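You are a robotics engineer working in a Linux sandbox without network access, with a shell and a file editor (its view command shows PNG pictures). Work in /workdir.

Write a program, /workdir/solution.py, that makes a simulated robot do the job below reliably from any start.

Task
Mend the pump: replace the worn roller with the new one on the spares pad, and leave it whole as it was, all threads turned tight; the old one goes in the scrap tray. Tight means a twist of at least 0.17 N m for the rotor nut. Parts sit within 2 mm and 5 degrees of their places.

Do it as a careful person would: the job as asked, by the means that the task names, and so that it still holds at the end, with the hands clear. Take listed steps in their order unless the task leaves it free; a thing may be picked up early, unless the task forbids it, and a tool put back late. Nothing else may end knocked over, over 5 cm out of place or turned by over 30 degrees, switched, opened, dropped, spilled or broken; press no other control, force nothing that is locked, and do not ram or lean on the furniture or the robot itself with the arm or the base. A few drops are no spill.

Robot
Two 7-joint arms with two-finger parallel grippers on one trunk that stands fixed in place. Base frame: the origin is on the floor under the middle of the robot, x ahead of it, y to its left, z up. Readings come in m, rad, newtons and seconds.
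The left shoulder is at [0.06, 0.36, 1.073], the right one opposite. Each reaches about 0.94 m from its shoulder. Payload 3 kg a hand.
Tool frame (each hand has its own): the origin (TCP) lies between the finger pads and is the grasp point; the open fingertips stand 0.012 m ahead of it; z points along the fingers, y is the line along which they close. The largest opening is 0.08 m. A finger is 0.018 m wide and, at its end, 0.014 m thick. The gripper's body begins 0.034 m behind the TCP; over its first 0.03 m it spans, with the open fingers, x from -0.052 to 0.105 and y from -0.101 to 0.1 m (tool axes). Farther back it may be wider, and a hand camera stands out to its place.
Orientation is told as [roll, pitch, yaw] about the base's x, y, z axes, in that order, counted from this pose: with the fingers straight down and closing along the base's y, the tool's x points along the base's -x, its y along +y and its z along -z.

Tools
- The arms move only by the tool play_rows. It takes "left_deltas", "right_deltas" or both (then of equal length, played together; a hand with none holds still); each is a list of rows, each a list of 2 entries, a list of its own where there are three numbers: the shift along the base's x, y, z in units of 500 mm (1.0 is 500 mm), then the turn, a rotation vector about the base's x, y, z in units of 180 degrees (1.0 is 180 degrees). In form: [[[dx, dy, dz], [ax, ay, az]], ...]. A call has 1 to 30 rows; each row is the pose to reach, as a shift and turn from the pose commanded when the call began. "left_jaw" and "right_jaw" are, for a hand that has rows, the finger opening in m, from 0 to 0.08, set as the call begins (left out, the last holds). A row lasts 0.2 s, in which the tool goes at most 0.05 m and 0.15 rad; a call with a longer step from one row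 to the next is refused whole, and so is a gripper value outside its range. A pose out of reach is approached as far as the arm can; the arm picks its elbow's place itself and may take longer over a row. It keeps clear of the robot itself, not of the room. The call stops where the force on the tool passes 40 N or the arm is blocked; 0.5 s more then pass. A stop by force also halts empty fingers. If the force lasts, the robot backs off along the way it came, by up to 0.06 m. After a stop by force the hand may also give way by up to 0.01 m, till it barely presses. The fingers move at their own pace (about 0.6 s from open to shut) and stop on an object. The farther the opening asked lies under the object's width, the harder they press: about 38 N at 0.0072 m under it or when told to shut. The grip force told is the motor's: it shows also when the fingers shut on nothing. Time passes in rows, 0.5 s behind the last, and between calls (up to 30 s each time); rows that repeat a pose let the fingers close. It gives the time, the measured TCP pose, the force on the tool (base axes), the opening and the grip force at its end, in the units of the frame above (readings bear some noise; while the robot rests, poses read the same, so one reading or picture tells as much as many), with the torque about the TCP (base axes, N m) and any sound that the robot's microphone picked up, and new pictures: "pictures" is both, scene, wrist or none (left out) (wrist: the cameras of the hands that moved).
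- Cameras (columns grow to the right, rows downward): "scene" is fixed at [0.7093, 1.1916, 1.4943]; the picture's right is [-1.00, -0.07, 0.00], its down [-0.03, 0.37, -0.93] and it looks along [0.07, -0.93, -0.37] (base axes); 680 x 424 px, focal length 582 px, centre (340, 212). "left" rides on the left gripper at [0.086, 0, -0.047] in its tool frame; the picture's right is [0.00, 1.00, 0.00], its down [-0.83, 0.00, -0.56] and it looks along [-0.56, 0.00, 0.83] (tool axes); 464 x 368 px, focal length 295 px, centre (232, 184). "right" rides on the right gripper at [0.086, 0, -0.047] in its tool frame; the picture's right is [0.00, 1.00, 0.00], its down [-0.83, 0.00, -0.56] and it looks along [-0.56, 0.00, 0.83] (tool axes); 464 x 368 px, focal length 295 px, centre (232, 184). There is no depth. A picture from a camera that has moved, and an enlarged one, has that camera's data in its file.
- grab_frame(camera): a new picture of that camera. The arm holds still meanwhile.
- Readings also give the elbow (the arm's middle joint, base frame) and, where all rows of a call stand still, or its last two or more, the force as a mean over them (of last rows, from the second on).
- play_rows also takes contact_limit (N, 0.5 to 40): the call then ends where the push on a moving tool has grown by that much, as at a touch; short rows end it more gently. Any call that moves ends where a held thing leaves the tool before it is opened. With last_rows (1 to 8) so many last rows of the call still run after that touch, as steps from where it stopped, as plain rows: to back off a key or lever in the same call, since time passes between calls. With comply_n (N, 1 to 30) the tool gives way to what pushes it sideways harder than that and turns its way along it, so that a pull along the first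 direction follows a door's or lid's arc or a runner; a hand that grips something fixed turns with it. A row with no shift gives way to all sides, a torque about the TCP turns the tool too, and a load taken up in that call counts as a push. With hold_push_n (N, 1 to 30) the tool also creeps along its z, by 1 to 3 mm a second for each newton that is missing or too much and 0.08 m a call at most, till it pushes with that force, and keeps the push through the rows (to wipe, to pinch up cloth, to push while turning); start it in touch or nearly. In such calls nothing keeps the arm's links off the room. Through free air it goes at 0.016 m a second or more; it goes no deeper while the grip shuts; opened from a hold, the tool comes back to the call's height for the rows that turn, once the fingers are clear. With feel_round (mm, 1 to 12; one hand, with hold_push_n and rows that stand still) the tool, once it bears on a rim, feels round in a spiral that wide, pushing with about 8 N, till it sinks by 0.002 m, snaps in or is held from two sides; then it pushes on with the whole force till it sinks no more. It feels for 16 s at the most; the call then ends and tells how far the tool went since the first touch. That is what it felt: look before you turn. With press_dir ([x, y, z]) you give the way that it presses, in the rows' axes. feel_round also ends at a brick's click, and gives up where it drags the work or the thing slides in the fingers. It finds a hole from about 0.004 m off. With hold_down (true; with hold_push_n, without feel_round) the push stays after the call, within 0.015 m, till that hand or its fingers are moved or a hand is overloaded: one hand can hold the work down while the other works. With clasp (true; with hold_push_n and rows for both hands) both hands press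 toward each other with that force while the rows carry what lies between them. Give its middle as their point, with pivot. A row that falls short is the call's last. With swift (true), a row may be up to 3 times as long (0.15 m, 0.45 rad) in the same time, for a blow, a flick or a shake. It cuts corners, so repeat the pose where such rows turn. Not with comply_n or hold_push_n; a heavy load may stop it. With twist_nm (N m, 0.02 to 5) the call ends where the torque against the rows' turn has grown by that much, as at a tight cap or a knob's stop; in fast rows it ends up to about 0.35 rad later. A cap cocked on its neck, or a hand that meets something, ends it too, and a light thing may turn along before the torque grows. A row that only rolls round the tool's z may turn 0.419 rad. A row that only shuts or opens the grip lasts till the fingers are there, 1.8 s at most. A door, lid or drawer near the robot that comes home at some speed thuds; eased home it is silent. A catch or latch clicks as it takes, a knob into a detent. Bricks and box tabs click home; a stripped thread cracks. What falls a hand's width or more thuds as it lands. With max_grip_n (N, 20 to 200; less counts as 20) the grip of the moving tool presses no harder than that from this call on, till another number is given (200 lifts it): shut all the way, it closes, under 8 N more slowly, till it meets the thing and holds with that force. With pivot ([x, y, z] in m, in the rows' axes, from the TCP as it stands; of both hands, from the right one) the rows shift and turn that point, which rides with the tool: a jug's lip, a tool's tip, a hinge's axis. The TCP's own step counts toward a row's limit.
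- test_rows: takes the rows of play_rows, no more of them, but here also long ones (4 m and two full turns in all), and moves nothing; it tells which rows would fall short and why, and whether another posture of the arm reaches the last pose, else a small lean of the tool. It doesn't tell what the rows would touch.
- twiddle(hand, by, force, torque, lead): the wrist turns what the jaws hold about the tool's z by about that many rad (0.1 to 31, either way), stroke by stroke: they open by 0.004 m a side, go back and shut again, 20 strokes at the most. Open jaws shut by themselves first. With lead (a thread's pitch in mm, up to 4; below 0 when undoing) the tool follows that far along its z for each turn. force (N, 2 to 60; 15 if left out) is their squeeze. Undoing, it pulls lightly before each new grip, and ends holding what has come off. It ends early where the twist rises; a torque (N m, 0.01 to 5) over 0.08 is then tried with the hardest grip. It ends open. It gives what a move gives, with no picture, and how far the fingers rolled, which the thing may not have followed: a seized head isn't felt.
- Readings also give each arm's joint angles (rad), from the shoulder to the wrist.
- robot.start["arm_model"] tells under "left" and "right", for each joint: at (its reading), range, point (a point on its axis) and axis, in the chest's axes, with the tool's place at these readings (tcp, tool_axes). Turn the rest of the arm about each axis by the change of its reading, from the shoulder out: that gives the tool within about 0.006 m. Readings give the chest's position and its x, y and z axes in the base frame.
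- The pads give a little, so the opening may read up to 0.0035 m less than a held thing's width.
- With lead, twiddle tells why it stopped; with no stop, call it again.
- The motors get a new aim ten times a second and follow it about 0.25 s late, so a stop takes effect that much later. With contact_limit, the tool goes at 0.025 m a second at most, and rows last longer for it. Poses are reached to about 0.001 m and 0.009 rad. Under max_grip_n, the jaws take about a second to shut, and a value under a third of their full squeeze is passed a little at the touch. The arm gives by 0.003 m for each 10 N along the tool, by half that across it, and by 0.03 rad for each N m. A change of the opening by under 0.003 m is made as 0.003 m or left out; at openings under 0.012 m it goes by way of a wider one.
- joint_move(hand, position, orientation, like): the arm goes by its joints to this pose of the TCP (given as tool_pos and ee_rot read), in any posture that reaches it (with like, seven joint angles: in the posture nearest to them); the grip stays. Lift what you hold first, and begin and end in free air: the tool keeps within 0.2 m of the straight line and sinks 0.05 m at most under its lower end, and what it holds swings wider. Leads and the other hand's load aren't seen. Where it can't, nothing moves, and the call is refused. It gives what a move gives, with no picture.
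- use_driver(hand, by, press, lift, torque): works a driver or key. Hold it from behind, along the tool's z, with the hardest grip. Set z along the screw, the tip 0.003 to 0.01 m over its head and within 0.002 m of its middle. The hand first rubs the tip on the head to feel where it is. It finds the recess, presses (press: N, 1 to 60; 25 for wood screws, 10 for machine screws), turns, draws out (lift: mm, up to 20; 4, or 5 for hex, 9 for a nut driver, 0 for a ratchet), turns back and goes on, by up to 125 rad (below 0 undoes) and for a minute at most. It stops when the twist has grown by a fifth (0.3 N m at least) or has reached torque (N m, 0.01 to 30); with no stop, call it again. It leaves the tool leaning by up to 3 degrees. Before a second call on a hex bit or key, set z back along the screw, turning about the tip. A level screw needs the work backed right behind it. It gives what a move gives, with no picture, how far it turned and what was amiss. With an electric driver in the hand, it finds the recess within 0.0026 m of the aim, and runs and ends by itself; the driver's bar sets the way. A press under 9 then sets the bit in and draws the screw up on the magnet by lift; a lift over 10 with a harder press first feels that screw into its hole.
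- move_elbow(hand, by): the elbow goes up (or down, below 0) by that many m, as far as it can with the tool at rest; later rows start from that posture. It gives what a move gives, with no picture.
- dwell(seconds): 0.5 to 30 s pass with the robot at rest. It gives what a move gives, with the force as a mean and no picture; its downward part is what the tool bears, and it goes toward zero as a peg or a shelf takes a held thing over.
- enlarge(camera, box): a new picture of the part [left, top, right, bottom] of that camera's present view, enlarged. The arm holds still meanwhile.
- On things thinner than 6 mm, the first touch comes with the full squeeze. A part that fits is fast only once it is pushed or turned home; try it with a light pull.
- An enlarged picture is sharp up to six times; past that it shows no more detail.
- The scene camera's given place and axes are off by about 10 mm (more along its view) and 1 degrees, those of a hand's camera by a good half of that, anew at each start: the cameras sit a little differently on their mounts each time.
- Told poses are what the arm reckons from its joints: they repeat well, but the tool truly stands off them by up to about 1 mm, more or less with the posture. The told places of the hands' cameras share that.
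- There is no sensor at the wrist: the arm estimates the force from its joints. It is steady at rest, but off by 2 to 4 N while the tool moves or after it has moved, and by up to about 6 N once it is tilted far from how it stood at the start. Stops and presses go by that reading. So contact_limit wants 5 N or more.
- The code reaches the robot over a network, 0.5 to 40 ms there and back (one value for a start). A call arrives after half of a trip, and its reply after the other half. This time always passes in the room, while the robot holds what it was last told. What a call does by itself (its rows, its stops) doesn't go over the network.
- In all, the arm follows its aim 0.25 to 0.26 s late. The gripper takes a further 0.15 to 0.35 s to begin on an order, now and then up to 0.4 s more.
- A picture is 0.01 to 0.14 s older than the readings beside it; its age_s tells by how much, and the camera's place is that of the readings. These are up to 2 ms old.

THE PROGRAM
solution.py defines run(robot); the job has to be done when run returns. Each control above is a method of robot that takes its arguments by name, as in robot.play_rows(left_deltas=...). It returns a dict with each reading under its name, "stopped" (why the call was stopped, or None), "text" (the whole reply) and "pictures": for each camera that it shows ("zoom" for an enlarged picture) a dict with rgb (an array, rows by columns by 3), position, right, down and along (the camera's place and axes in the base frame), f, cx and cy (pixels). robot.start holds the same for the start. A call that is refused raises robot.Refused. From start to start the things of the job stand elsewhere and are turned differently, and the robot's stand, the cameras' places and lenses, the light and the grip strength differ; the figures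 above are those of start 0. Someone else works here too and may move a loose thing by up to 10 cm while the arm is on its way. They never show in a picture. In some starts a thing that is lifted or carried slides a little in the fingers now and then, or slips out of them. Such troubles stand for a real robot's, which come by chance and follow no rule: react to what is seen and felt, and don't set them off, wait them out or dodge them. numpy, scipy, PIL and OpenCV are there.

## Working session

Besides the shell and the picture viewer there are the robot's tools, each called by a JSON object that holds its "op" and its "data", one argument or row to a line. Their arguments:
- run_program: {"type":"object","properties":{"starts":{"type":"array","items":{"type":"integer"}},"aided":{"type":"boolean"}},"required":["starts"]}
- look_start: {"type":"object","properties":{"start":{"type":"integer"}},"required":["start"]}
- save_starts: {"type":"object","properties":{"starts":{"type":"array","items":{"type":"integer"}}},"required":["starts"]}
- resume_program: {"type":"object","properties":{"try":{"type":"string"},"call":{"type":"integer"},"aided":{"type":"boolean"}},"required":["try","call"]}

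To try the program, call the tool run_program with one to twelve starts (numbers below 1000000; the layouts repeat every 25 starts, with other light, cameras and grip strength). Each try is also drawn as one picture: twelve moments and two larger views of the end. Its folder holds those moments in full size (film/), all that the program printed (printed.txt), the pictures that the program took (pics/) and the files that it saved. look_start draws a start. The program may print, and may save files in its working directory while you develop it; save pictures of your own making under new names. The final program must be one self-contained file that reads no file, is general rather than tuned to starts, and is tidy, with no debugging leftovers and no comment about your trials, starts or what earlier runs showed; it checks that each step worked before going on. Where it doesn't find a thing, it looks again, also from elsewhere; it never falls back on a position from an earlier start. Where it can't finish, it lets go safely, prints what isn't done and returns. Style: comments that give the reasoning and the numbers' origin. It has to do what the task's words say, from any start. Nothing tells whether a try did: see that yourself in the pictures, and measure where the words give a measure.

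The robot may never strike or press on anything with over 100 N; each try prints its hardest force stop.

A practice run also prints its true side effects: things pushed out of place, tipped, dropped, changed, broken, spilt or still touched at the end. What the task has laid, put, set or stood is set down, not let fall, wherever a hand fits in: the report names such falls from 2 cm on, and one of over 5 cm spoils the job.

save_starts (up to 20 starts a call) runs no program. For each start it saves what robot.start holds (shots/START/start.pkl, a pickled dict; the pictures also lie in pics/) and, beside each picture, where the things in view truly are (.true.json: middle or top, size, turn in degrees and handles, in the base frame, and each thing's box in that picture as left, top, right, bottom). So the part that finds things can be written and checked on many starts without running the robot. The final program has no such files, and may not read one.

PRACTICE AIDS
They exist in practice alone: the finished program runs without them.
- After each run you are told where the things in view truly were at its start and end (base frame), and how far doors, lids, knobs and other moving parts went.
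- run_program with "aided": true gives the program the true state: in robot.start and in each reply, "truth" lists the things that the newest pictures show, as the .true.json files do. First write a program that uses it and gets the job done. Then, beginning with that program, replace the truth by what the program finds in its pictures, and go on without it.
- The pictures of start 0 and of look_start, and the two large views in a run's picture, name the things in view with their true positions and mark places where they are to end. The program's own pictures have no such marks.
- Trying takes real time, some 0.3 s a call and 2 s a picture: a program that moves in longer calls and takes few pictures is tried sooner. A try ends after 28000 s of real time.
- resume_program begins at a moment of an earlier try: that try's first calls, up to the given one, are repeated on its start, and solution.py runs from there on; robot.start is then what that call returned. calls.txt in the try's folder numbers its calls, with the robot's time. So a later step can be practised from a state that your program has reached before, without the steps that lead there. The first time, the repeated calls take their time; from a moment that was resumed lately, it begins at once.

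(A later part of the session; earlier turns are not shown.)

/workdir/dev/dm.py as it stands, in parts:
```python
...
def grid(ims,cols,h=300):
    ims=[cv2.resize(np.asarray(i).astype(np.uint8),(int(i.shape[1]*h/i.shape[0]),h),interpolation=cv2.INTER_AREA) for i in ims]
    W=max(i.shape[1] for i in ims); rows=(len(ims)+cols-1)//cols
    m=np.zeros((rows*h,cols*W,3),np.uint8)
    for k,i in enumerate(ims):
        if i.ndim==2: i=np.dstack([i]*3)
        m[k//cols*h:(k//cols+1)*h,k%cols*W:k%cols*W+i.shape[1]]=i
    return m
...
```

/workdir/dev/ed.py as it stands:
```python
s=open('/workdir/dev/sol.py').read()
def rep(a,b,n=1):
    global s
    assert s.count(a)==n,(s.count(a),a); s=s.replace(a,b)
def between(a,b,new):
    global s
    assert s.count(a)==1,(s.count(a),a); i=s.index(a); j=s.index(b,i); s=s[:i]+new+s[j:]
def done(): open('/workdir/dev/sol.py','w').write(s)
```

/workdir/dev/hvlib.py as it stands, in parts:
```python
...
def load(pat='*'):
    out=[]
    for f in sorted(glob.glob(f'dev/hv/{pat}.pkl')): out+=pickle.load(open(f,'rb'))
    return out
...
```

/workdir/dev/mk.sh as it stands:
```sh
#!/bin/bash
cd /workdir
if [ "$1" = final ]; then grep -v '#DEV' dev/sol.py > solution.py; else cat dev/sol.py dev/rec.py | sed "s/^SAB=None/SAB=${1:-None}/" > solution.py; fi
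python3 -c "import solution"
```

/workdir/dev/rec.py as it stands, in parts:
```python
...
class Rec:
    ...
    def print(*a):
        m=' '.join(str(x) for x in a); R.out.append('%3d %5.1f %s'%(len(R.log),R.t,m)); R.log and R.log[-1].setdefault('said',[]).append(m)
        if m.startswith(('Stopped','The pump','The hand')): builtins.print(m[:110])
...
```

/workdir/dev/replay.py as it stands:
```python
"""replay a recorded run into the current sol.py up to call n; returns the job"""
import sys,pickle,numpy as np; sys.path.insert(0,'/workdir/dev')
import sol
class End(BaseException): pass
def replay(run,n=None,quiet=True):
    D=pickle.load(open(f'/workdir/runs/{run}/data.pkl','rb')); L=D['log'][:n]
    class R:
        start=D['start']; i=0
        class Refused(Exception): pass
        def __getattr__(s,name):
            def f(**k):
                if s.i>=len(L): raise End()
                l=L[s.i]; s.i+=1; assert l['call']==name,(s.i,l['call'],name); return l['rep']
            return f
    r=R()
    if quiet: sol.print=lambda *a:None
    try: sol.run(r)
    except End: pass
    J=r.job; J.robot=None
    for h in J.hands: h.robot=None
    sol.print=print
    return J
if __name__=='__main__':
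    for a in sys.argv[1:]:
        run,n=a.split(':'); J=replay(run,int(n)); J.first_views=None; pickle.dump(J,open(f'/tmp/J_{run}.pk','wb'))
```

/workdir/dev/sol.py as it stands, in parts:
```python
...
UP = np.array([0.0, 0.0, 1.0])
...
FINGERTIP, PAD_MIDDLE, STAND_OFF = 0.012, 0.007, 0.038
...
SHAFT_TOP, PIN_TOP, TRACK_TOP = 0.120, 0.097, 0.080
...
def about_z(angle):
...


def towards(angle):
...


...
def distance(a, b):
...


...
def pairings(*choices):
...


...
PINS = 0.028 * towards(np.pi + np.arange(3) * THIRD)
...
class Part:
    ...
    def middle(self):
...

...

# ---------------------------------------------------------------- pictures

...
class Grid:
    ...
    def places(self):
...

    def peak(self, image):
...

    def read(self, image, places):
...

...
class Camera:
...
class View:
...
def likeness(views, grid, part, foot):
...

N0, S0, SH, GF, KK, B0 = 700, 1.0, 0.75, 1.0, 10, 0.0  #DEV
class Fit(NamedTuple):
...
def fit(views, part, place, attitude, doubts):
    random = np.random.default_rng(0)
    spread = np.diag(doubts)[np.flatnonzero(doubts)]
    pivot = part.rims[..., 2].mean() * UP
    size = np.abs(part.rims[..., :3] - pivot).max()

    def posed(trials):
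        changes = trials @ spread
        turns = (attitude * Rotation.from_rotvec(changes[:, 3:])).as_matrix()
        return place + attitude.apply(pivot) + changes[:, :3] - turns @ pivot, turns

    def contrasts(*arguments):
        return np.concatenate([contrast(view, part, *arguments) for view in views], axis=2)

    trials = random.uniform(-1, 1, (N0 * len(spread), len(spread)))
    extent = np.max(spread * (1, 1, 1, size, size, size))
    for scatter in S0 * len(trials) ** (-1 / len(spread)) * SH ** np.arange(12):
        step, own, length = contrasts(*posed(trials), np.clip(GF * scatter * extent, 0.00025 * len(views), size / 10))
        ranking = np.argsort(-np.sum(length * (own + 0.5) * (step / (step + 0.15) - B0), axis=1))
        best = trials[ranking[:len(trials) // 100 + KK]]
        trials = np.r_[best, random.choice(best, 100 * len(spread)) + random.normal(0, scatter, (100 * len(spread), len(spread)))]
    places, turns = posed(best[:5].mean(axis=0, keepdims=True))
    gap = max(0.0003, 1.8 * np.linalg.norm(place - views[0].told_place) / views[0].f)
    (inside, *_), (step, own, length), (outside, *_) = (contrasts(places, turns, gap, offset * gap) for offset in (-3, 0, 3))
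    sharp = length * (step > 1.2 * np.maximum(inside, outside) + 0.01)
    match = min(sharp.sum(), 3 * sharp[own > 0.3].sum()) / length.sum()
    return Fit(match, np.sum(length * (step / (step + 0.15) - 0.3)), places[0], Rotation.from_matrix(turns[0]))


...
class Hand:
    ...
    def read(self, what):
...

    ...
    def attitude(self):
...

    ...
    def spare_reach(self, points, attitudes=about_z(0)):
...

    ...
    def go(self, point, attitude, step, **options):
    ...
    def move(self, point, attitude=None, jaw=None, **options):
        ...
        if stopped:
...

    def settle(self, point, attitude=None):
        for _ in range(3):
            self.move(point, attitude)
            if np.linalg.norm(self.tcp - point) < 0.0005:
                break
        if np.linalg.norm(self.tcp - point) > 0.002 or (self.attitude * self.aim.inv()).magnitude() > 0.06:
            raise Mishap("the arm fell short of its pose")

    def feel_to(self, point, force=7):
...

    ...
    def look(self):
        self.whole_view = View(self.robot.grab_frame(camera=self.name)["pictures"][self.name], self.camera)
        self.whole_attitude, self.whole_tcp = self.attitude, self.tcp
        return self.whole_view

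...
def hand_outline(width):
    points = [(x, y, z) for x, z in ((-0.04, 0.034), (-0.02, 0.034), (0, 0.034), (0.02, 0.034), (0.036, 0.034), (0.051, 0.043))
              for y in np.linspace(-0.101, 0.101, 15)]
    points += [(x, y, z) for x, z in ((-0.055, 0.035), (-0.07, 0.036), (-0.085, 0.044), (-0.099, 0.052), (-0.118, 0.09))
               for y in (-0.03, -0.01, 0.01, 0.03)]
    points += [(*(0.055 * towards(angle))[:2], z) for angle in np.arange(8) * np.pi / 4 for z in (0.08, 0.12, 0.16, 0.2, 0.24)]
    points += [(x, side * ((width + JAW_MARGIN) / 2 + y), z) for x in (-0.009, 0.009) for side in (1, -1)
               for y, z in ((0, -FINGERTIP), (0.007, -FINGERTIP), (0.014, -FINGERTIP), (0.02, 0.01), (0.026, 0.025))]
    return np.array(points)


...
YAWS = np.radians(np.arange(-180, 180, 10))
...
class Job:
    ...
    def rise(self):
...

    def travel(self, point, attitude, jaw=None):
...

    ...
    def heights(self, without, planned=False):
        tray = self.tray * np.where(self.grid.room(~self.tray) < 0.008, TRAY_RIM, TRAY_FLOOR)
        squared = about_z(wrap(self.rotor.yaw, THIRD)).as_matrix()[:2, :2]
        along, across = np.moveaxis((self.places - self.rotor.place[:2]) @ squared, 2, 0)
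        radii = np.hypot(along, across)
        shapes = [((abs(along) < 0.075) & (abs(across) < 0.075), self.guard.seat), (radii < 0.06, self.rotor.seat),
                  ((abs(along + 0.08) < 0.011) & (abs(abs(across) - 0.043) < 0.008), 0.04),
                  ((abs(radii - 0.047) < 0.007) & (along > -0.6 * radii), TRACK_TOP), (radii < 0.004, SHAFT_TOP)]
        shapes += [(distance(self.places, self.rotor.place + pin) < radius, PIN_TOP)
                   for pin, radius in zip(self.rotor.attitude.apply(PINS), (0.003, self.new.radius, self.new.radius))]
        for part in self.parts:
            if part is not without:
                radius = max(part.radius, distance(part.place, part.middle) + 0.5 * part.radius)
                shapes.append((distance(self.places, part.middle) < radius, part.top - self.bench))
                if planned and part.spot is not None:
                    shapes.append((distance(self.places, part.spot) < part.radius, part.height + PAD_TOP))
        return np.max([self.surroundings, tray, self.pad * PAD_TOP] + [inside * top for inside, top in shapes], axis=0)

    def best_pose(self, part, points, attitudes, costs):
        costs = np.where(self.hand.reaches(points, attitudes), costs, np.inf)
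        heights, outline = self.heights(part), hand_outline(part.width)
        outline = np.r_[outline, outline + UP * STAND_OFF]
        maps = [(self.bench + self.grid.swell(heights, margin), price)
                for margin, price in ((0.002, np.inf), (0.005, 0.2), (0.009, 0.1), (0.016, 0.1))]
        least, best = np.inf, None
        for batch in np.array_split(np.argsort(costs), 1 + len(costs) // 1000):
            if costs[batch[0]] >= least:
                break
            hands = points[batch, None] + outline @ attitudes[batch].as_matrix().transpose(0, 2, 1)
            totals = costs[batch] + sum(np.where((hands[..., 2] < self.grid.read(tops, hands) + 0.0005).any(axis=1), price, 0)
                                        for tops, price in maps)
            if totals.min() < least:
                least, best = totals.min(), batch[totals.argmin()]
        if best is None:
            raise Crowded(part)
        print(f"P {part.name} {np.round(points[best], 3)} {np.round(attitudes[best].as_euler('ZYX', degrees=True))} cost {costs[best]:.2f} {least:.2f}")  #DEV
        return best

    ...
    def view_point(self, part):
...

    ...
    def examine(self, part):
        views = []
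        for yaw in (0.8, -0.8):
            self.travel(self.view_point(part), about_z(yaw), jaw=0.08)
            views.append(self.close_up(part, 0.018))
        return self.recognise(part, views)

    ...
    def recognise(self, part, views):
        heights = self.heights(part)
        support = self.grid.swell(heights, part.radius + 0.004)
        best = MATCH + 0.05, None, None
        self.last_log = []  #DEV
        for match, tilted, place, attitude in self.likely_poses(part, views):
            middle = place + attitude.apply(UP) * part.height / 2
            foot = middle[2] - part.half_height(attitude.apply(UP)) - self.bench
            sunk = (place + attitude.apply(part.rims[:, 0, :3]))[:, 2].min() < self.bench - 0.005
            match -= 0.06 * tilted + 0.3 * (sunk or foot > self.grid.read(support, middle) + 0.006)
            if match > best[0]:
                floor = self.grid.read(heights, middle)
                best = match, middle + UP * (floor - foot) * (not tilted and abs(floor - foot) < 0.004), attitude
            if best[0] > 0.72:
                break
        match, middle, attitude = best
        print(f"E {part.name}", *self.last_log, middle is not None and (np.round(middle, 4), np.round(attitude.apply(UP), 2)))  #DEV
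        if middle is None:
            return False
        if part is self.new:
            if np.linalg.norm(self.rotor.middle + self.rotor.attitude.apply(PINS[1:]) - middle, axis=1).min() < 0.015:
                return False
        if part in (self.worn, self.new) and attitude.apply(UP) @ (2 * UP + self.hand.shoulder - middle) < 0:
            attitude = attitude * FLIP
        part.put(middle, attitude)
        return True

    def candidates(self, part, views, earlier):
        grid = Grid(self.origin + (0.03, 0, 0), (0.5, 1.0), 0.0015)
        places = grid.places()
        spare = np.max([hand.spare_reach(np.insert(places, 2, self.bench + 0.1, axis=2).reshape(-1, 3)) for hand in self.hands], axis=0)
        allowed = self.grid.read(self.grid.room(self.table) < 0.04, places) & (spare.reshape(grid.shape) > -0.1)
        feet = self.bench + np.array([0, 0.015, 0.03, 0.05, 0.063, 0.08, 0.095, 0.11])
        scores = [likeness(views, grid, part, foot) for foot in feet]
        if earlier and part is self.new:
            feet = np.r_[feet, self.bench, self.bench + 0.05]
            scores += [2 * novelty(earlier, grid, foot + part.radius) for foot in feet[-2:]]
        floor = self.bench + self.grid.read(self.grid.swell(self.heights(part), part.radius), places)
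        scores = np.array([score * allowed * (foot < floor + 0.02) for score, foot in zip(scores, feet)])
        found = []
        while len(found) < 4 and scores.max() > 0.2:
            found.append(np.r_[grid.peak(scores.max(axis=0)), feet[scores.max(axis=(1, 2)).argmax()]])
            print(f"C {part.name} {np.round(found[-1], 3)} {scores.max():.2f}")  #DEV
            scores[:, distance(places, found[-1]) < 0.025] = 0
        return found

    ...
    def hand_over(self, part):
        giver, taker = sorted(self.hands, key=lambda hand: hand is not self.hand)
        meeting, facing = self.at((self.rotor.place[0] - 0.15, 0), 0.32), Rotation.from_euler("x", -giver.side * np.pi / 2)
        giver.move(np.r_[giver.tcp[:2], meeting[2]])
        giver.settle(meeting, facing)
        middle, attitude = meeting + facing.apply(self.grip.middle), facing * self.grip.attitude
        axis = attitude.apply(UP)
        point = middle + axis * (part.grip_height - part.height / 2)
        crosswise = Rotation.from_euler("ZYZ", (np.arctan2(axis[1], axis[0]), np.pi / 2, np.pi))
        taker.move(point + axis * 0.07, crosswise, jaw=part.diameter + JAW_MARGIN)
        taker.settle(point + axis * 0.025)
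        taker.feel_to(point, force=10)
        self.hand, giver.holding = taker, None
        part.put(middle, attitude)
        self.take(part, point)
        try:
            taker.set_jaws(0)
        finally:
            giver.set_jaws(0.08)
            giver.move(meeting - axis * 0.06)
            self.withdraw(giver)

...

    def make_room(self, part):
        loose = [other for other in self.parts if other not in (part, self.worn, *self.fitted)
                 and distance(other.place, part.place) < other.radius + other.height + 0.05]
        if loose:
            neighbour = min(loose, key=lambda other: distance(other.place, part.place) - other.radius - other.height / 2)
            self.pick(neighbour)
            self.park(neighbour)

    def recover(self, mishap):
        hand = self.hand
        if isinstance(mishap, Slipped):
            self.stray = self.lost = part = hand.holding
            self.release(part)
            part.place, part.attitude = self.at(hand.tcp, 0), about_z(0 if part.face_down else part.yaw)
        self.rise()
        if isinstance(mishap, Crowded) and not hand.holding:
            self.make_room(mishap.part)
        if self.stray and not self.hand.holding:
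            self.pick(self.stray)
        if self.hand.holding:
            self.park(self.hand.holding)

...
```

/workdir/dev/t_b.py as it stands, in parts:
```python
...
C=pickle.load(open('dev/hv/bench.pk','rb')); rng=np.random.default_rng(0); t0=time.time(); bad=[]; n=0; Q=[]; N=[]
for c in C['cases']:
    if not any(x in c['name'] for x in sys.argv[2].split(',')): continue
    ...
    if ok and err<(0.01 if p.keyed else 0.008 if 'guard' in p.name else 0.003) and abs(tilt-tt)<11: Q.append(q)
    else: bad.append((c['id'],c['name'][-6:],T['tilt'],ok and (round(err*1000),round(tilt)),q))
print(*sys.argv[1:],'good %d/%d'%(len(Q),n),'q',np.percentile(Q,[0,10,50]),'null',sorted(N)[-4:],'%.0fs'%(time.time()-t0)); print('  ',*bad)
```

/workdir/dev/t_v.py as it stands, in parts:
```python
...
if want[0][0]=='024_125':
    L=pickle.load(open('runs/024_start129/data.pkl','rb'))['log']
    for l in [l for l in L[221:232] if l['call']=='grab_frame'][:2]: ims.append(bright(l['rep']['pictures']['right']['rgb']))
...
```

View /workdir/dev/m.png

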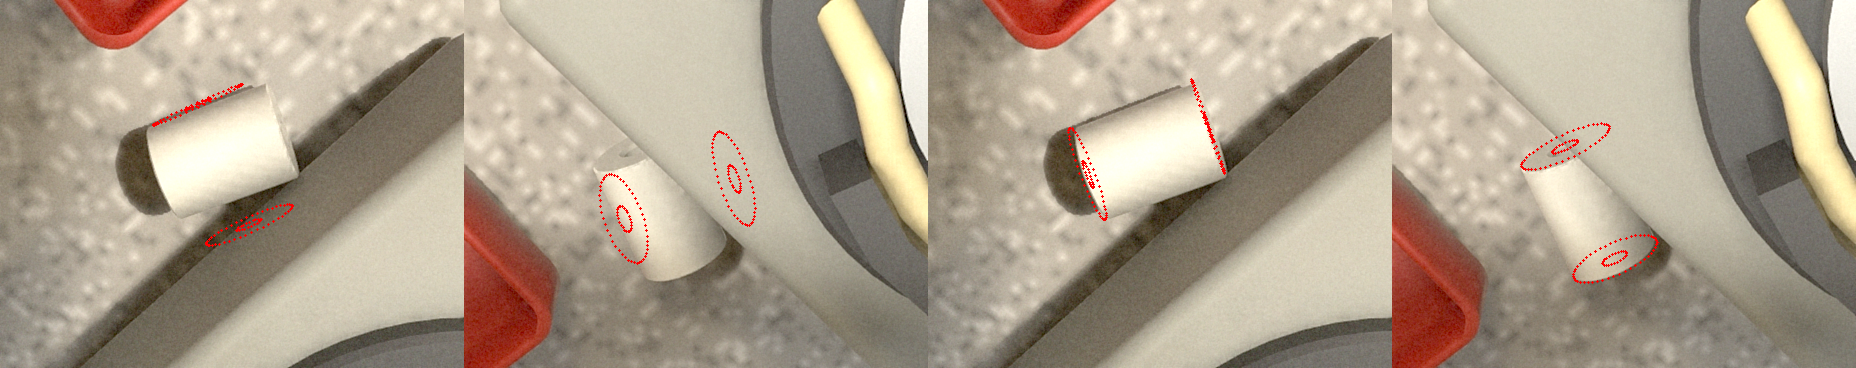

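```bash
cd /workdir; python3 - <<'E'
exec(open('/workdir/dev/ed.py').read())
rep("for x in (-0.009, 0.009) for side in (1, -1)\n               for y, z in ((0, -FINGERTIP), (0.007, -FINGERTIP),","for x in (-0.009, 0, 0.009) for side in (1, -1)\n               for y, z in ((-0.004, -FINGERTIP), (0.005, -FINGERTIP),")
rep("(radii < 0.004, SHAFT_TOP)","(radii < 0.0055, SHAFT_TOP)")
rep("""        for _ in range(3):
            self.move(point, attitude)
""","""        for _ in range(3):
            self.move(point, attitude, contact_limit=12)
""")
rep("        giver.settle(meeting, facing)\n","        giver.move(meeting, facing)\n        giver.settle(meeting)\n")
rep("""        views = []
        for yaw in (0.8, -0.8):
            self.travel(self.view_point(part), about_z(yaw), jaw=0.08)
""","""        x, y, _ = self.rotor.place - part.middle
        heading = np.clip(np.arctan2(y, x), -1.2, 1.2) * (0.06 < np.hypot(x, y) < 0.14)
        point = self.view_point(part)
        inward = (self.hand.shoulder - point) / distance(self.hand.shoulder, point) * (1, 1, 0)
        point += inward * np.clip(-self.hand.spare_reach(point), 0, 0.07)
        views = []
        for yaw in (0.8, -0.8):
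            self.travel(point, about_z(heading + yaw), jaw=0.08)
""")
rep("    def best_pose(self, part, points, attitudes, costs):","    def best_pose(self, part, points, attitudes, costs, width=None):")
rep("hand_outline(part.width)","hand_outline(width or part.width)")
between("    def make_room(self, part):","    def recover(self, mishap):","""    def drag_clear(self, part):
        room = self.grid.room((self.heights(part) > part.middle[2] - self.bench) | ~self.table)
        way = max(0.04 * towards(YAWS), key=lambda way: self.grid.read(room, part.middle + np.outer((0.2, 0.5, 1), way)).sum())
        yaws, pitches = pairings(YAWS, np.radians(np.arange(-40, 41, 10)))
        attitudes = Rotation.from_euler("ZY", np.c_[yaws, pitches])
        points = np.r_[part.middle[:2], part.top] + FINGERTIP * attitudes.apply(UP)
        best = self.best_pose(part, points, attitudes, abs(pitches) + 0.02 * abs(yaws), width=0.002)
        self.travel(points[best] + UP * 0.015, attitudes[best], jaw=0.012)
        self.hand.feel_to(points[best] - UP * 0.015)
        self.hand.go(self.hand.tcp + way, None, 0.004, contact_limit=12)
        self.rise()
        part.place = part.place + way * 0.7

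""")
rep("self.make_room(mishap.part)","self.drag_clear(mishap.part)")
done()
E
cat > dev/t_l2.py <<'E'
import sys,pickle,dataclasses; sys.path.insert(0,'dev')
from replay import *
from sol import *
L=pickle.load(open('runs/024_start129/data.pkl','rb'))['log']; J=pickle.load(open('/tmp/J_022_start129.pk','rb'))
def V(a,b):
    o=[]
    for l in L[a:b]:
        if l['call']=='grab_frame':
            c=Camera(); c.mount=l['mount']; c.white=l['white']; o.append(View(list(l['rep']['pictures'].values())[0],c))
    return o
g=Grid(J.origin+(0.03,0,0),(0.5,1.0),0.0015); pl=g.places(); al=J.grid.read(J.grid.room(J.table)<0.04,pl)&(J.grid.read(J.heights(J.new),pl)<0.03)
for vs in (V(221,230),V(221,230)+V(242,266)):
  for blob in ((0.015,(0,0.009),(0.02,0.026)),(0.015,(0,0.008),(0.017,0.022)),(0.015,(0,0.010),(0.017,0.022),(0.022,0.03))):
    s=likeness(vs,g,dataclasses.replace(J.new,blob=blob),J.bench)*al; o=[]
    for _ in range(5): p=g.peak(s); o.append('%.2f@%d'%(s.max(),1000*distance(p,(0.734,-0.121)))); s[distance(pl,p)<0.025]=0
    print(len(vs),blob,*o)
E
python3 dev/t_l2.py; export OMP_NUM_THREADS=1; (python3 dev/t_b.py sol plate > /tmp/a.txt & (python3 dev/t_b.py sol roller,guard,nut; python3 dev/t_b.py sol roller,guard,nut B0=0.3) > /tmp/b.txt; wait); cat /tmp/a.txt /tmp/b.txt
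```

```text
3 (0.015, (0, 0.009), (0.02, 0.026)) 0.43@334 0.43@119 0.43@306 0.39@436 0.36@134
3 (0.015, (0, 0.008), (0.017, 0.022)) 0.40@336 0.40@123 0.39@304 0.36@109 0.34@139
3 (0.015, (0, 0.01), (0.017, 0.022), (0.022, 0.03)) 0.39@334 0.38@306 0.36@115 0.33@129 0.32@436
9 (0.015, (0, 0.009), (0.02, 0.026)) 0.43@306 0.39@436 0.39@119 0.37@153 0.35@157
9 (0.015, (0, 0.008), (0.017, 0.022)) 0.39@304 0.37@121 0.35@151 0.34@157 0.33@108
9 (0.015, (0, 0.01), (0.017, 0.022), (0.022, 0.03)) 0.38@306 0.34@116 0.33@153 0.32@436 0.31@157
sol plate good 21/23 q [60. 68. 78.] null [38] 473s
   ('21_129:567', ' plate', 0, False, 39) ('23_125:212', ' plate', 73, False, 49)
sol roller,guard,nut good 38/39 q [59.  71.4 81.5] null [7, 15, 35, 43] 112s
   ('24_129:273', 'roller', 90, False, 47)
sol roller,guard,nut B0=0.3 good 38/39 q [59. 73. 83.] null [3, 7, 35, 45] 96s
   ('24_129:273', 'roller', 90, False, 58)
```

```bash
cd /workdir; python3 - <<'E'
exec(open('/workdir/dev/ed.py').read())
rep("""        trials = np.r_[best, random.choice(best, 100 * len(spread)) + random.normal(0, scatter, (100 * len(spread), len(spread)))]
""","""        parents, first, second = random.choice(best, (3, 100 * len(spread)))
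        trials = np.r_[best, random.normal(parents, scatter * NS) + random.uniform(0, DE, (len(parents), 1)) * (first - second)]
""")
rep("N0, S0, SH, GF, KK, B0 = 700, 1.0, 0.75, 1.0, 10, 0.0","N0, S0, SH, GF, KK, B0, DE, NS = 700, 1.0, 0.75, 1.0, 10, 0.3, 0.0, 1.0")
done()
s=open('/workdir/dev/t_b.py').read()
s=s.replace("for c in C['cases']:","HARD=os.environ.get('HARD')\nfor c in ([c for c in C['cases'] if c['truth'] and 20<c['truth']['tilt']<170 and c['name']!='guard']*2 if HARD else C['cases']):").replace("bad.append((c['id'],c['name'][-6:],T['tilt'],ok and (round(err*1000),round(tilt)),q))","bad.append((c['id'],ok and (round(err*1000),round(tilt)),q))")
open('/workdir/dev/t_b.py','w').write(s)
E
export OMP_NUM_THREADS=1 HARD=1; (timeout 575 python3 dev/t_b.py sol plate,roller > /tmp/a.txt & timeout 575 python3 dev/t_b.py sol plate,roller DE=0.8 NS=0.5 > /tmp/b.txt; wait); cat /tmp/a.txt /tmp/b.txt
```

```text
(no output)
```

```bash
cd /workdir; cp dev/sol.py dev/sol_b.py; export OMP_NUM_THREADS=1 HARD=1; (nohup sh -c "python3 dev/t_b.py sol_b plate,roller > /tmp/a.txt; python3 dev/t_b.py sol_b plate,roller DE=0.8 NS=0.5 > /tmp/b.txt; python3 dev/t_b.py sol_a plate,roller > /tmp/c.txt" >/dev/null 2>&1 &) ; python3 - <<'E'
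exec(open('/workdir/dev/ed.py').read())
rep("0.3, 0.0, 1.0  #DEV","0.3, 0.8, 0.6  #DEV")
rep("""        if earlier and part is self.new:
            feet""","""        if part is self.new:
            for other in self.parts[:-1]:
                allowed &= distance(places, other.middle) > other.radius + 0.005
            allowed &= distance(places[:, :, None], self.rotor.place + self.rotor.attitude.apply(PINS[1:])).min(axis=2) > 0.012
        if earlier and part is self.new:
            feet""")
rep("while len(found) < 4 and","while len(found) < 5 and")
done()
E
dev/mk.sh
```

```text
(no output)
```

{"op": "run_program", "data": {
  "starts": [150,151,152,153,154,155,156,157,158,159,160,161],
  "aided": true
}}

```text
start 150: the program ran to its end; ended at 617 s after 356 calls; force stops 0; side effects: none; picture: runs/025_start150/film.png
truly, at the start (base frame, m): roller middle [0.817, 0.144, 0.947], turned -90.0 degrees; roller middle [0.817, 0.096, 0.947], turned -90.0 degrees; roller middle [0.851, 0.29, 0.884], turned 70.0 degrees; rotor plate middle [0.796, 0.12, 0.969], turned -90.0 degrees; rotor nut middle [0.803, 0.12, 0.984], turned -90.0 degrees; pump guard middle [0.803, 0.12, 0.972], turned -90.0 degrees; worn roller middle [0.775, 0.12, 0.947], turned -90.0 degrees; scrap top [0.768, -0.08, 0.874], turned -90.0 degrees; scrap tray middle [0.768, -0.08, 0.882], turned -90.0 degrees; peristaltic pump middle [0.795, 0.12, 0.93], turned -90.0 degrees
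truly, at the end (base frame, m): roller middle [0.817, 0.144, 0.947], turned -90.0 degrees; roller middle [0.817, 0.096, 0.947], turned -90.0 degrees; roller middle [0.775, 0.12, 0.947], turned 45.0 degrees; rotor plate middle [0.796, 0.12, 0.969], turned -90.0 degrees; rotor nut middle [0.803, 0.12, 0.984], turned 176.0 degrees; pump guard middle [0.803, 0.12, 0.972], turned -90.0 degrees; worn roller middle [0.763, -0.079, 0.888], turned -91.0 degrees; scrap top [0.768, -0.08, 0.874], turned -90.0 degrees
truly, parts that move: left lab cupboard door turns from 0 (shut) to 108 (open) degrees: 0 at the start, 0 to 0 on the way, 0 at the end; right lab cupboard door turns from 0 (shut) to 108 (open) degrees: 0 at the start, 0 to 0 on the way, 0 at the end
The pump is mended.

start 151: the program ran to its end; ended at 680 s after 368 calls; force stops 0; side effects: none; picture: runs/025_start151/film.png
truly, at the start (base frame, m): roller middle [0.717, -0.006, 0.947], turned -90.0 degrees; roller middle [0.717, -0.054, 0.947], turned -90.0 degrees; roller middle [0.753, 0.168, 0.884], turned -36.0 degrees; rotor plate middle [0.696, -0.03, 0.969], turned -90.0 degrees; rotor nut middle [0.703, -0.03, 0.984], turned -90.0 degrees; pump guard middle [0.703, -0.03, 0.972], turned -90.0 degrees; worn roller middle [0.675, -0.03, 0.947], turned -90.0 degrees; scrap top [0.668, -0.23, 0.874], turned -90.0 degrees; scrap tray middle [0.668, -0.23, 0.882], turned -90.0 degrees; spares pad middle [0.658, 0.15, 0.871], turned -90.0 degrees
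truly, at the end (base frame, m): roller middle [0.717, -0.006, 0.947], turned -90.0 degrees; roller middle [0.675, -0.03, 0.947], turned -36.0 degrees; rotor plate middle [0.706, -0.024, 0.969], turned 150.0 degrees; rotor nut middle [0.703, -0.03, 0.984], turned 30.0 degrees; pump guard middle [0.703, -0.03, 0.972], turned -90.0 degrees; worn roller middle [0.659, -0.23, 0.888], turned -90.0 degrees; scrap top [0.668, -0.23, 0.874], turned -90.0 degrees
truly, parts that move: left lab cupboard door turns from 0 (shut) to 108 (open) degrees: 0 at the start, 0 to 0 on the way, 0 at the end; right lab cupboard door turns from 0 (shut) to 108 (open) degrees: 0 at the start, 0 to 0 on the way, 0 at the end
The pump is mended.

start 152: the program ran to its end; ended at 662 s after 355 calls; force stops 0; side effects: none; picture: runs/025_start152/film.png
truly, at the start (base frame, m): roller middle [0.817, 0.144, 0.947], turned -90.0 degrees; roller middle [0.817, 0.096, 0.947], turned -90.0 degrees; roller middle [0.744, 0.235, 0.884], turned -115.0 degrees; rotor plate middle [0.796, 0.12, 0.969], turned -90.0 degrees; rotor nut middle [0.803, 0.12, 0.984], turned -90.0 degrees; pump guard middle [0.803, 0.12, 0.972], turned -90.0 degrees; worn roller middle [0.775, 0.12, 0.947], turned -90.0 degrees; scrap top [0.768, -0.08, 0.874], turned -90.0 degrees; spares pad middle [0.758, 0.3, 0.871], turned -90.0 degrees; peristaltic pump middle [0.795, 0.12, 0.93], turned -90.0 degrees
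truly, at the end (base frame, m): roller middle [0.817, 0.144, 0.947], turned -90.0 degrees; roller middle [0.817, 0.096, 0.947], turned -90.0 degrees; roller middle [0.775, 0.12, 0.947], turned -54.0 degrees; rotor plate middle [0.796, 0.12, 0.969], turned -90.0 degrees; rotor nut middle [0.803, 0.12, 0.984], turned 170.0 degrees; pump guard middle [0.803, 0.12, 0.972], turned -90.0 degrees; worn roller middle [0.766, -0.077, 0.888], turned -89.0 degrees; scrap top [0.768, -0.08, 0.874], turned -90.0 degrees
truly, parts that move: left lab cupboard door turns from 0 (shut) to 108 (open) degrees: 0 at the start, 0 to 0 on the way, 0 at the end; right lab cupboard door turns from 0 (shut) to 108 (open) degrees: 0 at the start, 0 to 0 on the way, 0 at the end
The pump is mended.

start 153: the program ran to its end; ended at 639 s after 373 calls; force stops 0; side effects: none; picture: runs/025_start153/film.png
truly, at the start (base frame, m): roller middle [0.717, 0.144, 0.947], turned -90.0 degrees; roller middle [0.717, 0.096, 0.947], turned -90.0 degrees; roller middle [0.786, 0.242, 0.884], turned 120.0 degrees; rotor plate middle [0.696, 0.12, 0.969], turned -90.0 degrees; rotor nut middle [0.703, 0.12, 0.984], turned -90.0 degrees; pump guard middle [0.703, 0.12, 0.972], turned -90.0 degrees; worn roller middle [0.675, 0.12, 0.947], turned -90.0 degrees; scrap top [0.668, -0.08, 0.874], turned -90.0 degrees; scrap tray middle [0.668, -0.08, 0.882], turned -90.0 degrees
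truly, at the end (base frame, m): roller middle [0.717, 0.144, 0.947], turned -90.0 degrees; roller middle [0.675, 0.12, 0.947], turned -109.0 degrees; rotor plate middle [0.695, 0.12, 0.969], turned -90.0 degrees; rotor nut middle [0.703, 0.12, 0.984], turned 169.0 degrees; pump guard middle [0.703, 0.12, 0.972], turned -89.0 degrees; worn roller middle [0.659, -0.08, 0.888], turned -90.0 degrees; scrap top [0.668, -0.08, 0.874], turned -90.0 degrees; spares pad middle [0.658, 0.3, 0.871], turned -90.0 degrees
truly, parts that move: left lab cupboard door turns from 0 (shut) to 108 (open) degrees: 0 at the start, 0 to 0 on the way, 0 at the end; right lab cupboard door turns from 0 (shut) to 108 (open) degrees: 0 at the start, 0 to 0 on the way, 0 at the end
The pump is mended.

start 154: the program ran to its end; ended at 608 s after 350 calls; force stops 0; side effects: none; picture: runs/025_start154/film.png
truly, at the start (base frame, m): roller middle [0.767, -0.006, 0.947], turned -90.0 degrees; roller middle [0.767, -0.054, 0.947], turned -90.0 degrees; roller middle [0.747, -0.146, 0.884], turned 105.0 degrees; rotor plate middle [0.746, -0.03, 0.969], turned -90.0 degrees; rotor nut middle [0.753, -0.03, 0.984], turned -90.0 degrees; pump guard middle [0.753, -0.03, 0.972], turned -90.0 degrees; worn roller middle [0.725, -0.03, 0.947], turned -90.0 degrees; scrap top [0.718, -0.23, 0.874], turned -90.0 degrees; spares pad middle [0.708, 0.15, 0.871], turned -90.0 degrees; scrap tray middle [0.718, -0.23, 0.882], turned -90.0 degrees; peristaltic pump middle [0.745, -0.03, 0.93], turned -90.0 degrees
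truly, at the end (base frame, m): roller middle [0.766, -0.006, 0.947], turned -91.0 degrees; roller middle [0.766, -0.054, 0.947], turned -90.0 degrees; roller middle [0.724, -0.03, 0.947], turned 5.0 degrees; rotor plate middle [0.745, -0.03, 0.969], turned -90.0 degrees; rotor nut middle [0.753, -0.03, 0.984], turned 156.0 degrees; pump guard middle [0.753, -0.03, 0.972], turned -90.0 degrees; worn roller middle [0.709, -0.23, 0.888], turned -87.0 degrees; scrap top [0.719, -0.23, 0.874], turned -90.0 degrees
truly, parts that move: right lab cupboard door turns from 0 (shut) to 108 (open) degrees: 0 at the start, 0 to 0 on the way, 0 at the end
The pump is mended.

start 155: the program did not end by itself; ended at 353 s after 210 calls; force stops 0; side effects: none; picture: runs/025_start155/film.png
truly, at the start (base frame, m): roller middle [0.767, 0.144, 0.947], turned -90.0 degrees; roller middle [0.767, 0.096, 0.947], turned -90.0 degrees; roller middle [0.673, 0.226, 0.884], turned 121.0 degrees; rotor plate middle [0.746, 0.12, 0.969], turned -90.0 degrees; rotor nut middle [0.753, 0.12, 0.984], turned -90.0 degrees; pump guard middle [0.753, 0.12, 0.972], turned -90.0 degrees; worn roller middle [0.725, 0.12, 0.947], turned -90.0 degrees; scrap top [0.718, -0.08, 0.874], turned -90.0 degrees; scrap tray middle [0.718, -0.08, 0.882], turned -90.0 degrees
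truly, at the end (base frame, m): roller middle [0.767, 0.144, 0.947], turned -90.0 degrees; roller middle [0.767, 0.096, 0.947], turned -90.0 degrees; rotor plate middle [0.686, 0.442, 0.878], turned -80.0 degrees; pump guard middle [0.825, 0.462, 0.922], turned -90.0 degrees; worn roller middle [0.712, -0.081, 0.888], turned -90.0 degrees; scrap top [0.718, -0.08, 0.874], turned -90.0 degrees; spares pad middle [0.708, 0.3, 0.871], turned -90.0 degrees; peristaltic pump middle [0.745, 0.12, 0.93], turned -90.0 degrees
truly, parts that move: left lab cupboard door turns from 0 (shut) to 108 (open) degrees: 0 at the start, 0 to 0 on the way, 0 at the end; right lab cupboard door turns from 0 (shut) to 108 (open) degrees: 0 at the start, 0 to 0 on the way, 0 at the end

start 156: the program ran to its end; ended at 606 s after 363 calls; force stops 0; side effects: none; picture: runs/025_start156/film.png
truly, at the start (base frame, m): roller middle [0.767, 0.144, 0.947], turned -90.0 degrees; roller middle [0.767, 0.096, 0.947], turned -90.0 degrees; roller middle [0.665, 0.224, 0.884], turned 156.0 degrees; rotor plate middle [0.746, 0.12, 0.969], turned -90.0 degrees; rotor nut middle [0.753, 0.12, 0.984], turned -90.0 degrees; pump guard middle [0.753, 0.12, 0.972], turned -90.0 degrees; worn roller middle [0.725, 0.12, 0.947], turned -90.0 degrees; scrap top [0.718, -0.08, 0.874], turned -90.0 degrees
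truly, at the end (base frame, m): roller middle [0.767, 0.144, 0.947], turned -90.0 degrees; roller middle [0.767, 0.095, 0.947], turned -90.0 degrees; roller middle [0.725, 0.12, 0.947], turned -158.0 degrees; rotor plate middle [0.746, 0.12, 0.969], turned -90.0 degrees; rotor nut middle [0.753, 0.12, 0.984], turned 172.0 degrees; pump guard middle [0.753, 0.12, 0.972], turned -91.0 degrees; worn roller middle [0.714, -0.08, 0.888], turned -91.0 degrees; scrap top [0.719, -0.08, 0.874], turned -90.0 degrees
truly, parts that move: left lab cupboard door turns from 0 (shut) to 108 (open) degrees: 0 at the start, 0 to 0 on the way, 0 at the end; right lab cupboard door turns from 0 (shut) to 108 (open) degrees: 0 at the start, 0 to 0 on the way, 0 at the end
The pump is mended.

start 157: the program ran to its end; ended at 671 s after 389 calls; force stops 0; side effects: none; picture: runs/025_start157/film.png
truly, at the start (base frame, m): roller middle [0.717, -0.006, 0.947], turned -90.0 degrees; roller middle [0.717, -0.054, 0.947], turned -90.0 degrees; roller middle [0.587, 0.105, 0.884], turned 175.0 degrees; rotor plate middle [0.696, -0.03, 0.969], turned -90.0 degrees; rotor nut middle [0.703, -0.03, 0.984], turned -90.0 degrees; pump guard middle [0.703, -0.03, 0.972], turned -90.0 degrees; worn roller middle [0.675, -0.03, 0.947], turned -90.0 degrees; scrap top [0.668, -0.23, 0.874], turned -90.0 degrees; scrap tray middle [0.668, -0.23, 0.882], turned -90.0 degrees
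truly, at the end (base frame, m): roller middle [0.716, -0.006, 0.947], turned -90.0 degrees; roller middle [0.716, -0.054, 0.947], turned -90.0 degrees; roller middle [0.674, -0.03, 0.947], turned 174.0 degrees; rotor plate middle [0.695, -0.03, 0.969], turned -90.0 degrees; rotor nut middle [0.702, -0.03, 0.984], turned 23.0 degrees; pump guard middle [0.702, -0.03, 0.972], turned -91.0 degrees; worn roller middle [0.66, -0.23, 0.888], turned -92.0 degrees; scrap top [0.668, -0.23, 0.874], turned -90.0 degrees
truly, parts that move: left lab cupboard door turns from 0 (shut) to 108 (open) degrees: 0 at the start, 0 to 0 on the way, 0 at the end; right lab cupboard door turns from 0 (shut) to 108 (open) degrees: 0 at the start, 0 to 0 on the way, 0 at the end
The pump is mended.

start 158: the program ran to its end; ended at 643 s after 352 calls; force stops 0; side effects: none; picture: runs/025_start158/film.png
truly, at the start (base frame, m): roller middle [0.717, -0.056, 0.947], turned -90.0 degrees; roller middle [0.717, -0.104, 0.947], turned -90.0 degrees; roller middle [0.584, -0.061, 0.884], turned -66.0 degrees; rotor plate middle [0.696, -0.08, 0.969], turned -90.0 degrees; rotor nut middle [0.703, -0.08, 0.984], turned -90.0 degrees; pump guard middle [0.703, -0.08, 0.972], turned -90.0 degrees; worn roller middle [0.675, -0.08, 0.947], turned -90.0 degrees; scrap top [0.668, -0.28, 0.874], turned -90.0 degrees; scrap tray middle [0.668, -0.28, 0.882], turned -90.0 degrees; spares pad middle [0.658, 0.1, 0.871], turned -90.0 degrees; peristaltic pump middle [0.695, -0.08, 0.93], turned -90.0 degrees
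truly, at the end (base frame, m): roller middle [0.716, -0.056, 0.947], turned -91.0 degrees; roller middle [0.716, -0.104, 0.947], turned -90.0 degrees; roller middle [0.674, -0.08, 0.947], turned -66.0 degrees; rotor plate middle [0.695, -0.08, 0.969], turned -90.0 degrees; rotor nut middle [0.702, -0.08, 0.984], turned 124.0 degrees; pump guard middle [0.702, -0.08, 0.972], turned -91.0 degrees; worn roller middle [0.66, -0.28, 0.888], turned -90.0 degrees; scrap top [0.669, -0.28, 0.874], turned -90.0 degrees; scrap tray middle [0.669, -0.28, 0.882], turned -90.0 degrees
truly, parts that move: left lab cupboard door turns from 0 (shut) to 108 (open) degrees: 0 at the start, 0 to 0 on the way, 0 at the end; right lab cupboard door turns from 0 (shut) to 108 (open) degrees: 0 at the start, 0 to 0 on the way, 0 at the end
The pump is mended.

start 159: the program ran to its end; ended at 595 s after 316 calls; force stops 0; side effects: none; picture: runs/025_start159/film.png
truly, at the start (base frame, m): roller middle [0.717, 0.094, 0.947], turned -90.0 degrees; roller middle [0.717, 0.046, 0.947], turned -90.0 degrees; roller middle [0.715, 0.347, 0.884], turned -115.0 degrees; rotor plate middle [0.696, 0.07, 0.969], turned -90.0 degrees; rotor nut middle [0.703, 0.07, 0.984], turned -90.0 degrees; pump guard middle [0.703, 0.07, 0.972], turned -90.0 degrees; worn roller middle [0.675, 0.07, 0.947], turned -90.0 degrees; scrap top [0.668, -0.13, 0.874], turned -90.0 degrees; spares pad middle [0.658, 0.25, 0.871], turned -90.0 degrees; peristaltic pump middle [0.695, 0.07, 0.93], turned -90.0 degrees
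truly, at the end (base frame, m): roller middle [0.717, 0.094, 0.947], turned -90.0 degrees; roller middle [0.717, 0.046, 0.947], turned -90.0 degrees; roller middle [0.719, 0.183, 0.884], turned 24.0 degrees; rotor plate middle [0.643, 0.247, 0.881], turned -90.0 degrees; rotor nut middle [0.742, 0.204, 0.877], turned 13.0 degrees; pump guard middle [0.658, 0.44, 0.922], turned -91.0 degrees; worn roller middle [0.663, -0.126, 0.888], turned -90.0 degrees; scrap top [0.668, -0.13, 0.874], turned -90.0 degrees
truly, parts that move: left lab cupboard door turns from 0 (shut) to 108 (open) degrees: 0 at the start, 0 to 0 on the way, 0 at the end; right lab cupboard door turns from 0 (shut) to 108 (open) degrees: 0 at the start, 0 to 0 on the way, 0 at the end
Stopped: the new roller is no longer where it was. Not done: fit the new roller; refit the rotor plate; refit

start 160: the program ran to its end; ended at 638 s after 373 calls; force stops 0; side effects: none; picture: runs/025_start160/film.png
truly, at the start (base frame, m): roller middle [0.717, 0.044, 0.947], turned -90.0 degrees; roller middle [0.717, -0.004, 0.947], turned -90.0 degrees; roller middle [0.606, 0.219, 0.886], turned -72.0 degrees; rotor plate middle [0.696, 0.02, 0.969], turned -90.0 degrees; rotor nut middle [0.703, 0.02, 0.984], turned -90.0 degrees; pump guard middle [0.703, 0.02, 0.972], turned -90.0 degrees; worn roller middle [0.675, 0.02, 0.947], turned -90.0 degrees; scrap top [0.668, -0.18, 0.874], turned -90.0 degrees; scrap tray middle [0.668, -0.18, 0.882], turned -90.0 degrees
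truly, at the end (base frame, m): roller middle [0.717, 0.044, 0.947], turned -90.0 degrees; roller middle [0.717, -0.004, 0.947], turned -90.0 degrees; roller middle [0.675, 0.02, 0.947], turned -71.0 degrees; rotor plate middle [0.696, 0.02, 0.969], turned -90.0 degrees; rotor nut middle [0.703, 0.02, 0.984], turned 172.0 degrees; pump guard middle [0.703, 0.02, 0.972], turned -90.0 degrees; worn roller middle [0.661, -0.179, 0.888], turned -90.0 degrees; scrap top [0.668, -0.18, 0.874], turned -90.0 degrees
truly, parts that move: left lab cupboard door turns from 0 (shut) to 108 (open) degrees: 0 at the start, 0 to 0 on the way, 0 at the end; right lab cupboard door turns from 0 (shut) to 108 (open) degrees: 0 at the start, 0 to 0 on the way, 0 at the end
The pump is mended.

start 161: the program ran to its end; ended at 671 s after 358 calls; force stops 0; side effects: none; picture: runs/025_start161/film.png
truly, at the start (base frame, m): roller middle [0.767, -0.006, 0.947], turned -90.0 degrees; roller middle [0.767, -0.054, 0.947], turned -90.0 degrees; roller middle [0.696, 0.078, 0.884], turned 15.0 degrees; rotor plate middle [0.746, -0.03, 0.969], turned -90.0 degrees; rotor nut middle [0.753, -0.03, 0.984], turned -90.0 degrees; pump guard middle [0.753, -0.03, 0.972], turned -90.0 degrees; worn roller middle [0.725, -0.03, 0.947], turned -90.0 degrees; scrap top [0.718, -0.23, 0.874], turned -90.0 degrees; scrap tray middle [0.718, -0.23, 0.882], turned -90.0 degrees
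truly, at the end (base frame, m): roller middle [0.766, -0.006, 0.947], turned -90.0 degrees; roller middle [0.766, -0.054, 0.947], turned -90.0 degrees; roller middle [0.725, -0.03, 0.947], turned 75.0 degrees; rotor plate middle [0.745, -0.03, 0.969], turned -90.0 degrees; rotor nut middle [0.753, -0.03, 0.984], turned -163.0 degrees; pump guard middle [0.753, -0.03, 0.972], turned -91.0 degrees; worn roller middle [0.711, -0.232, 0.888], turned -89.0 degrees; scrap top [0.718, -0.23, 0.874], turned -90.0 degrees
truly, parts that move: right lab cupboard door turns from 0 (shut) to 108 (open) degrees: 0 at the start, 0 to 0 on the way, 0 at the end; left lab cupboard door turns from 0 (shut) to 108 (open) degrees: 0 at the start, 0 to 0 on the way, 0 at the end
The pump is mended.
```

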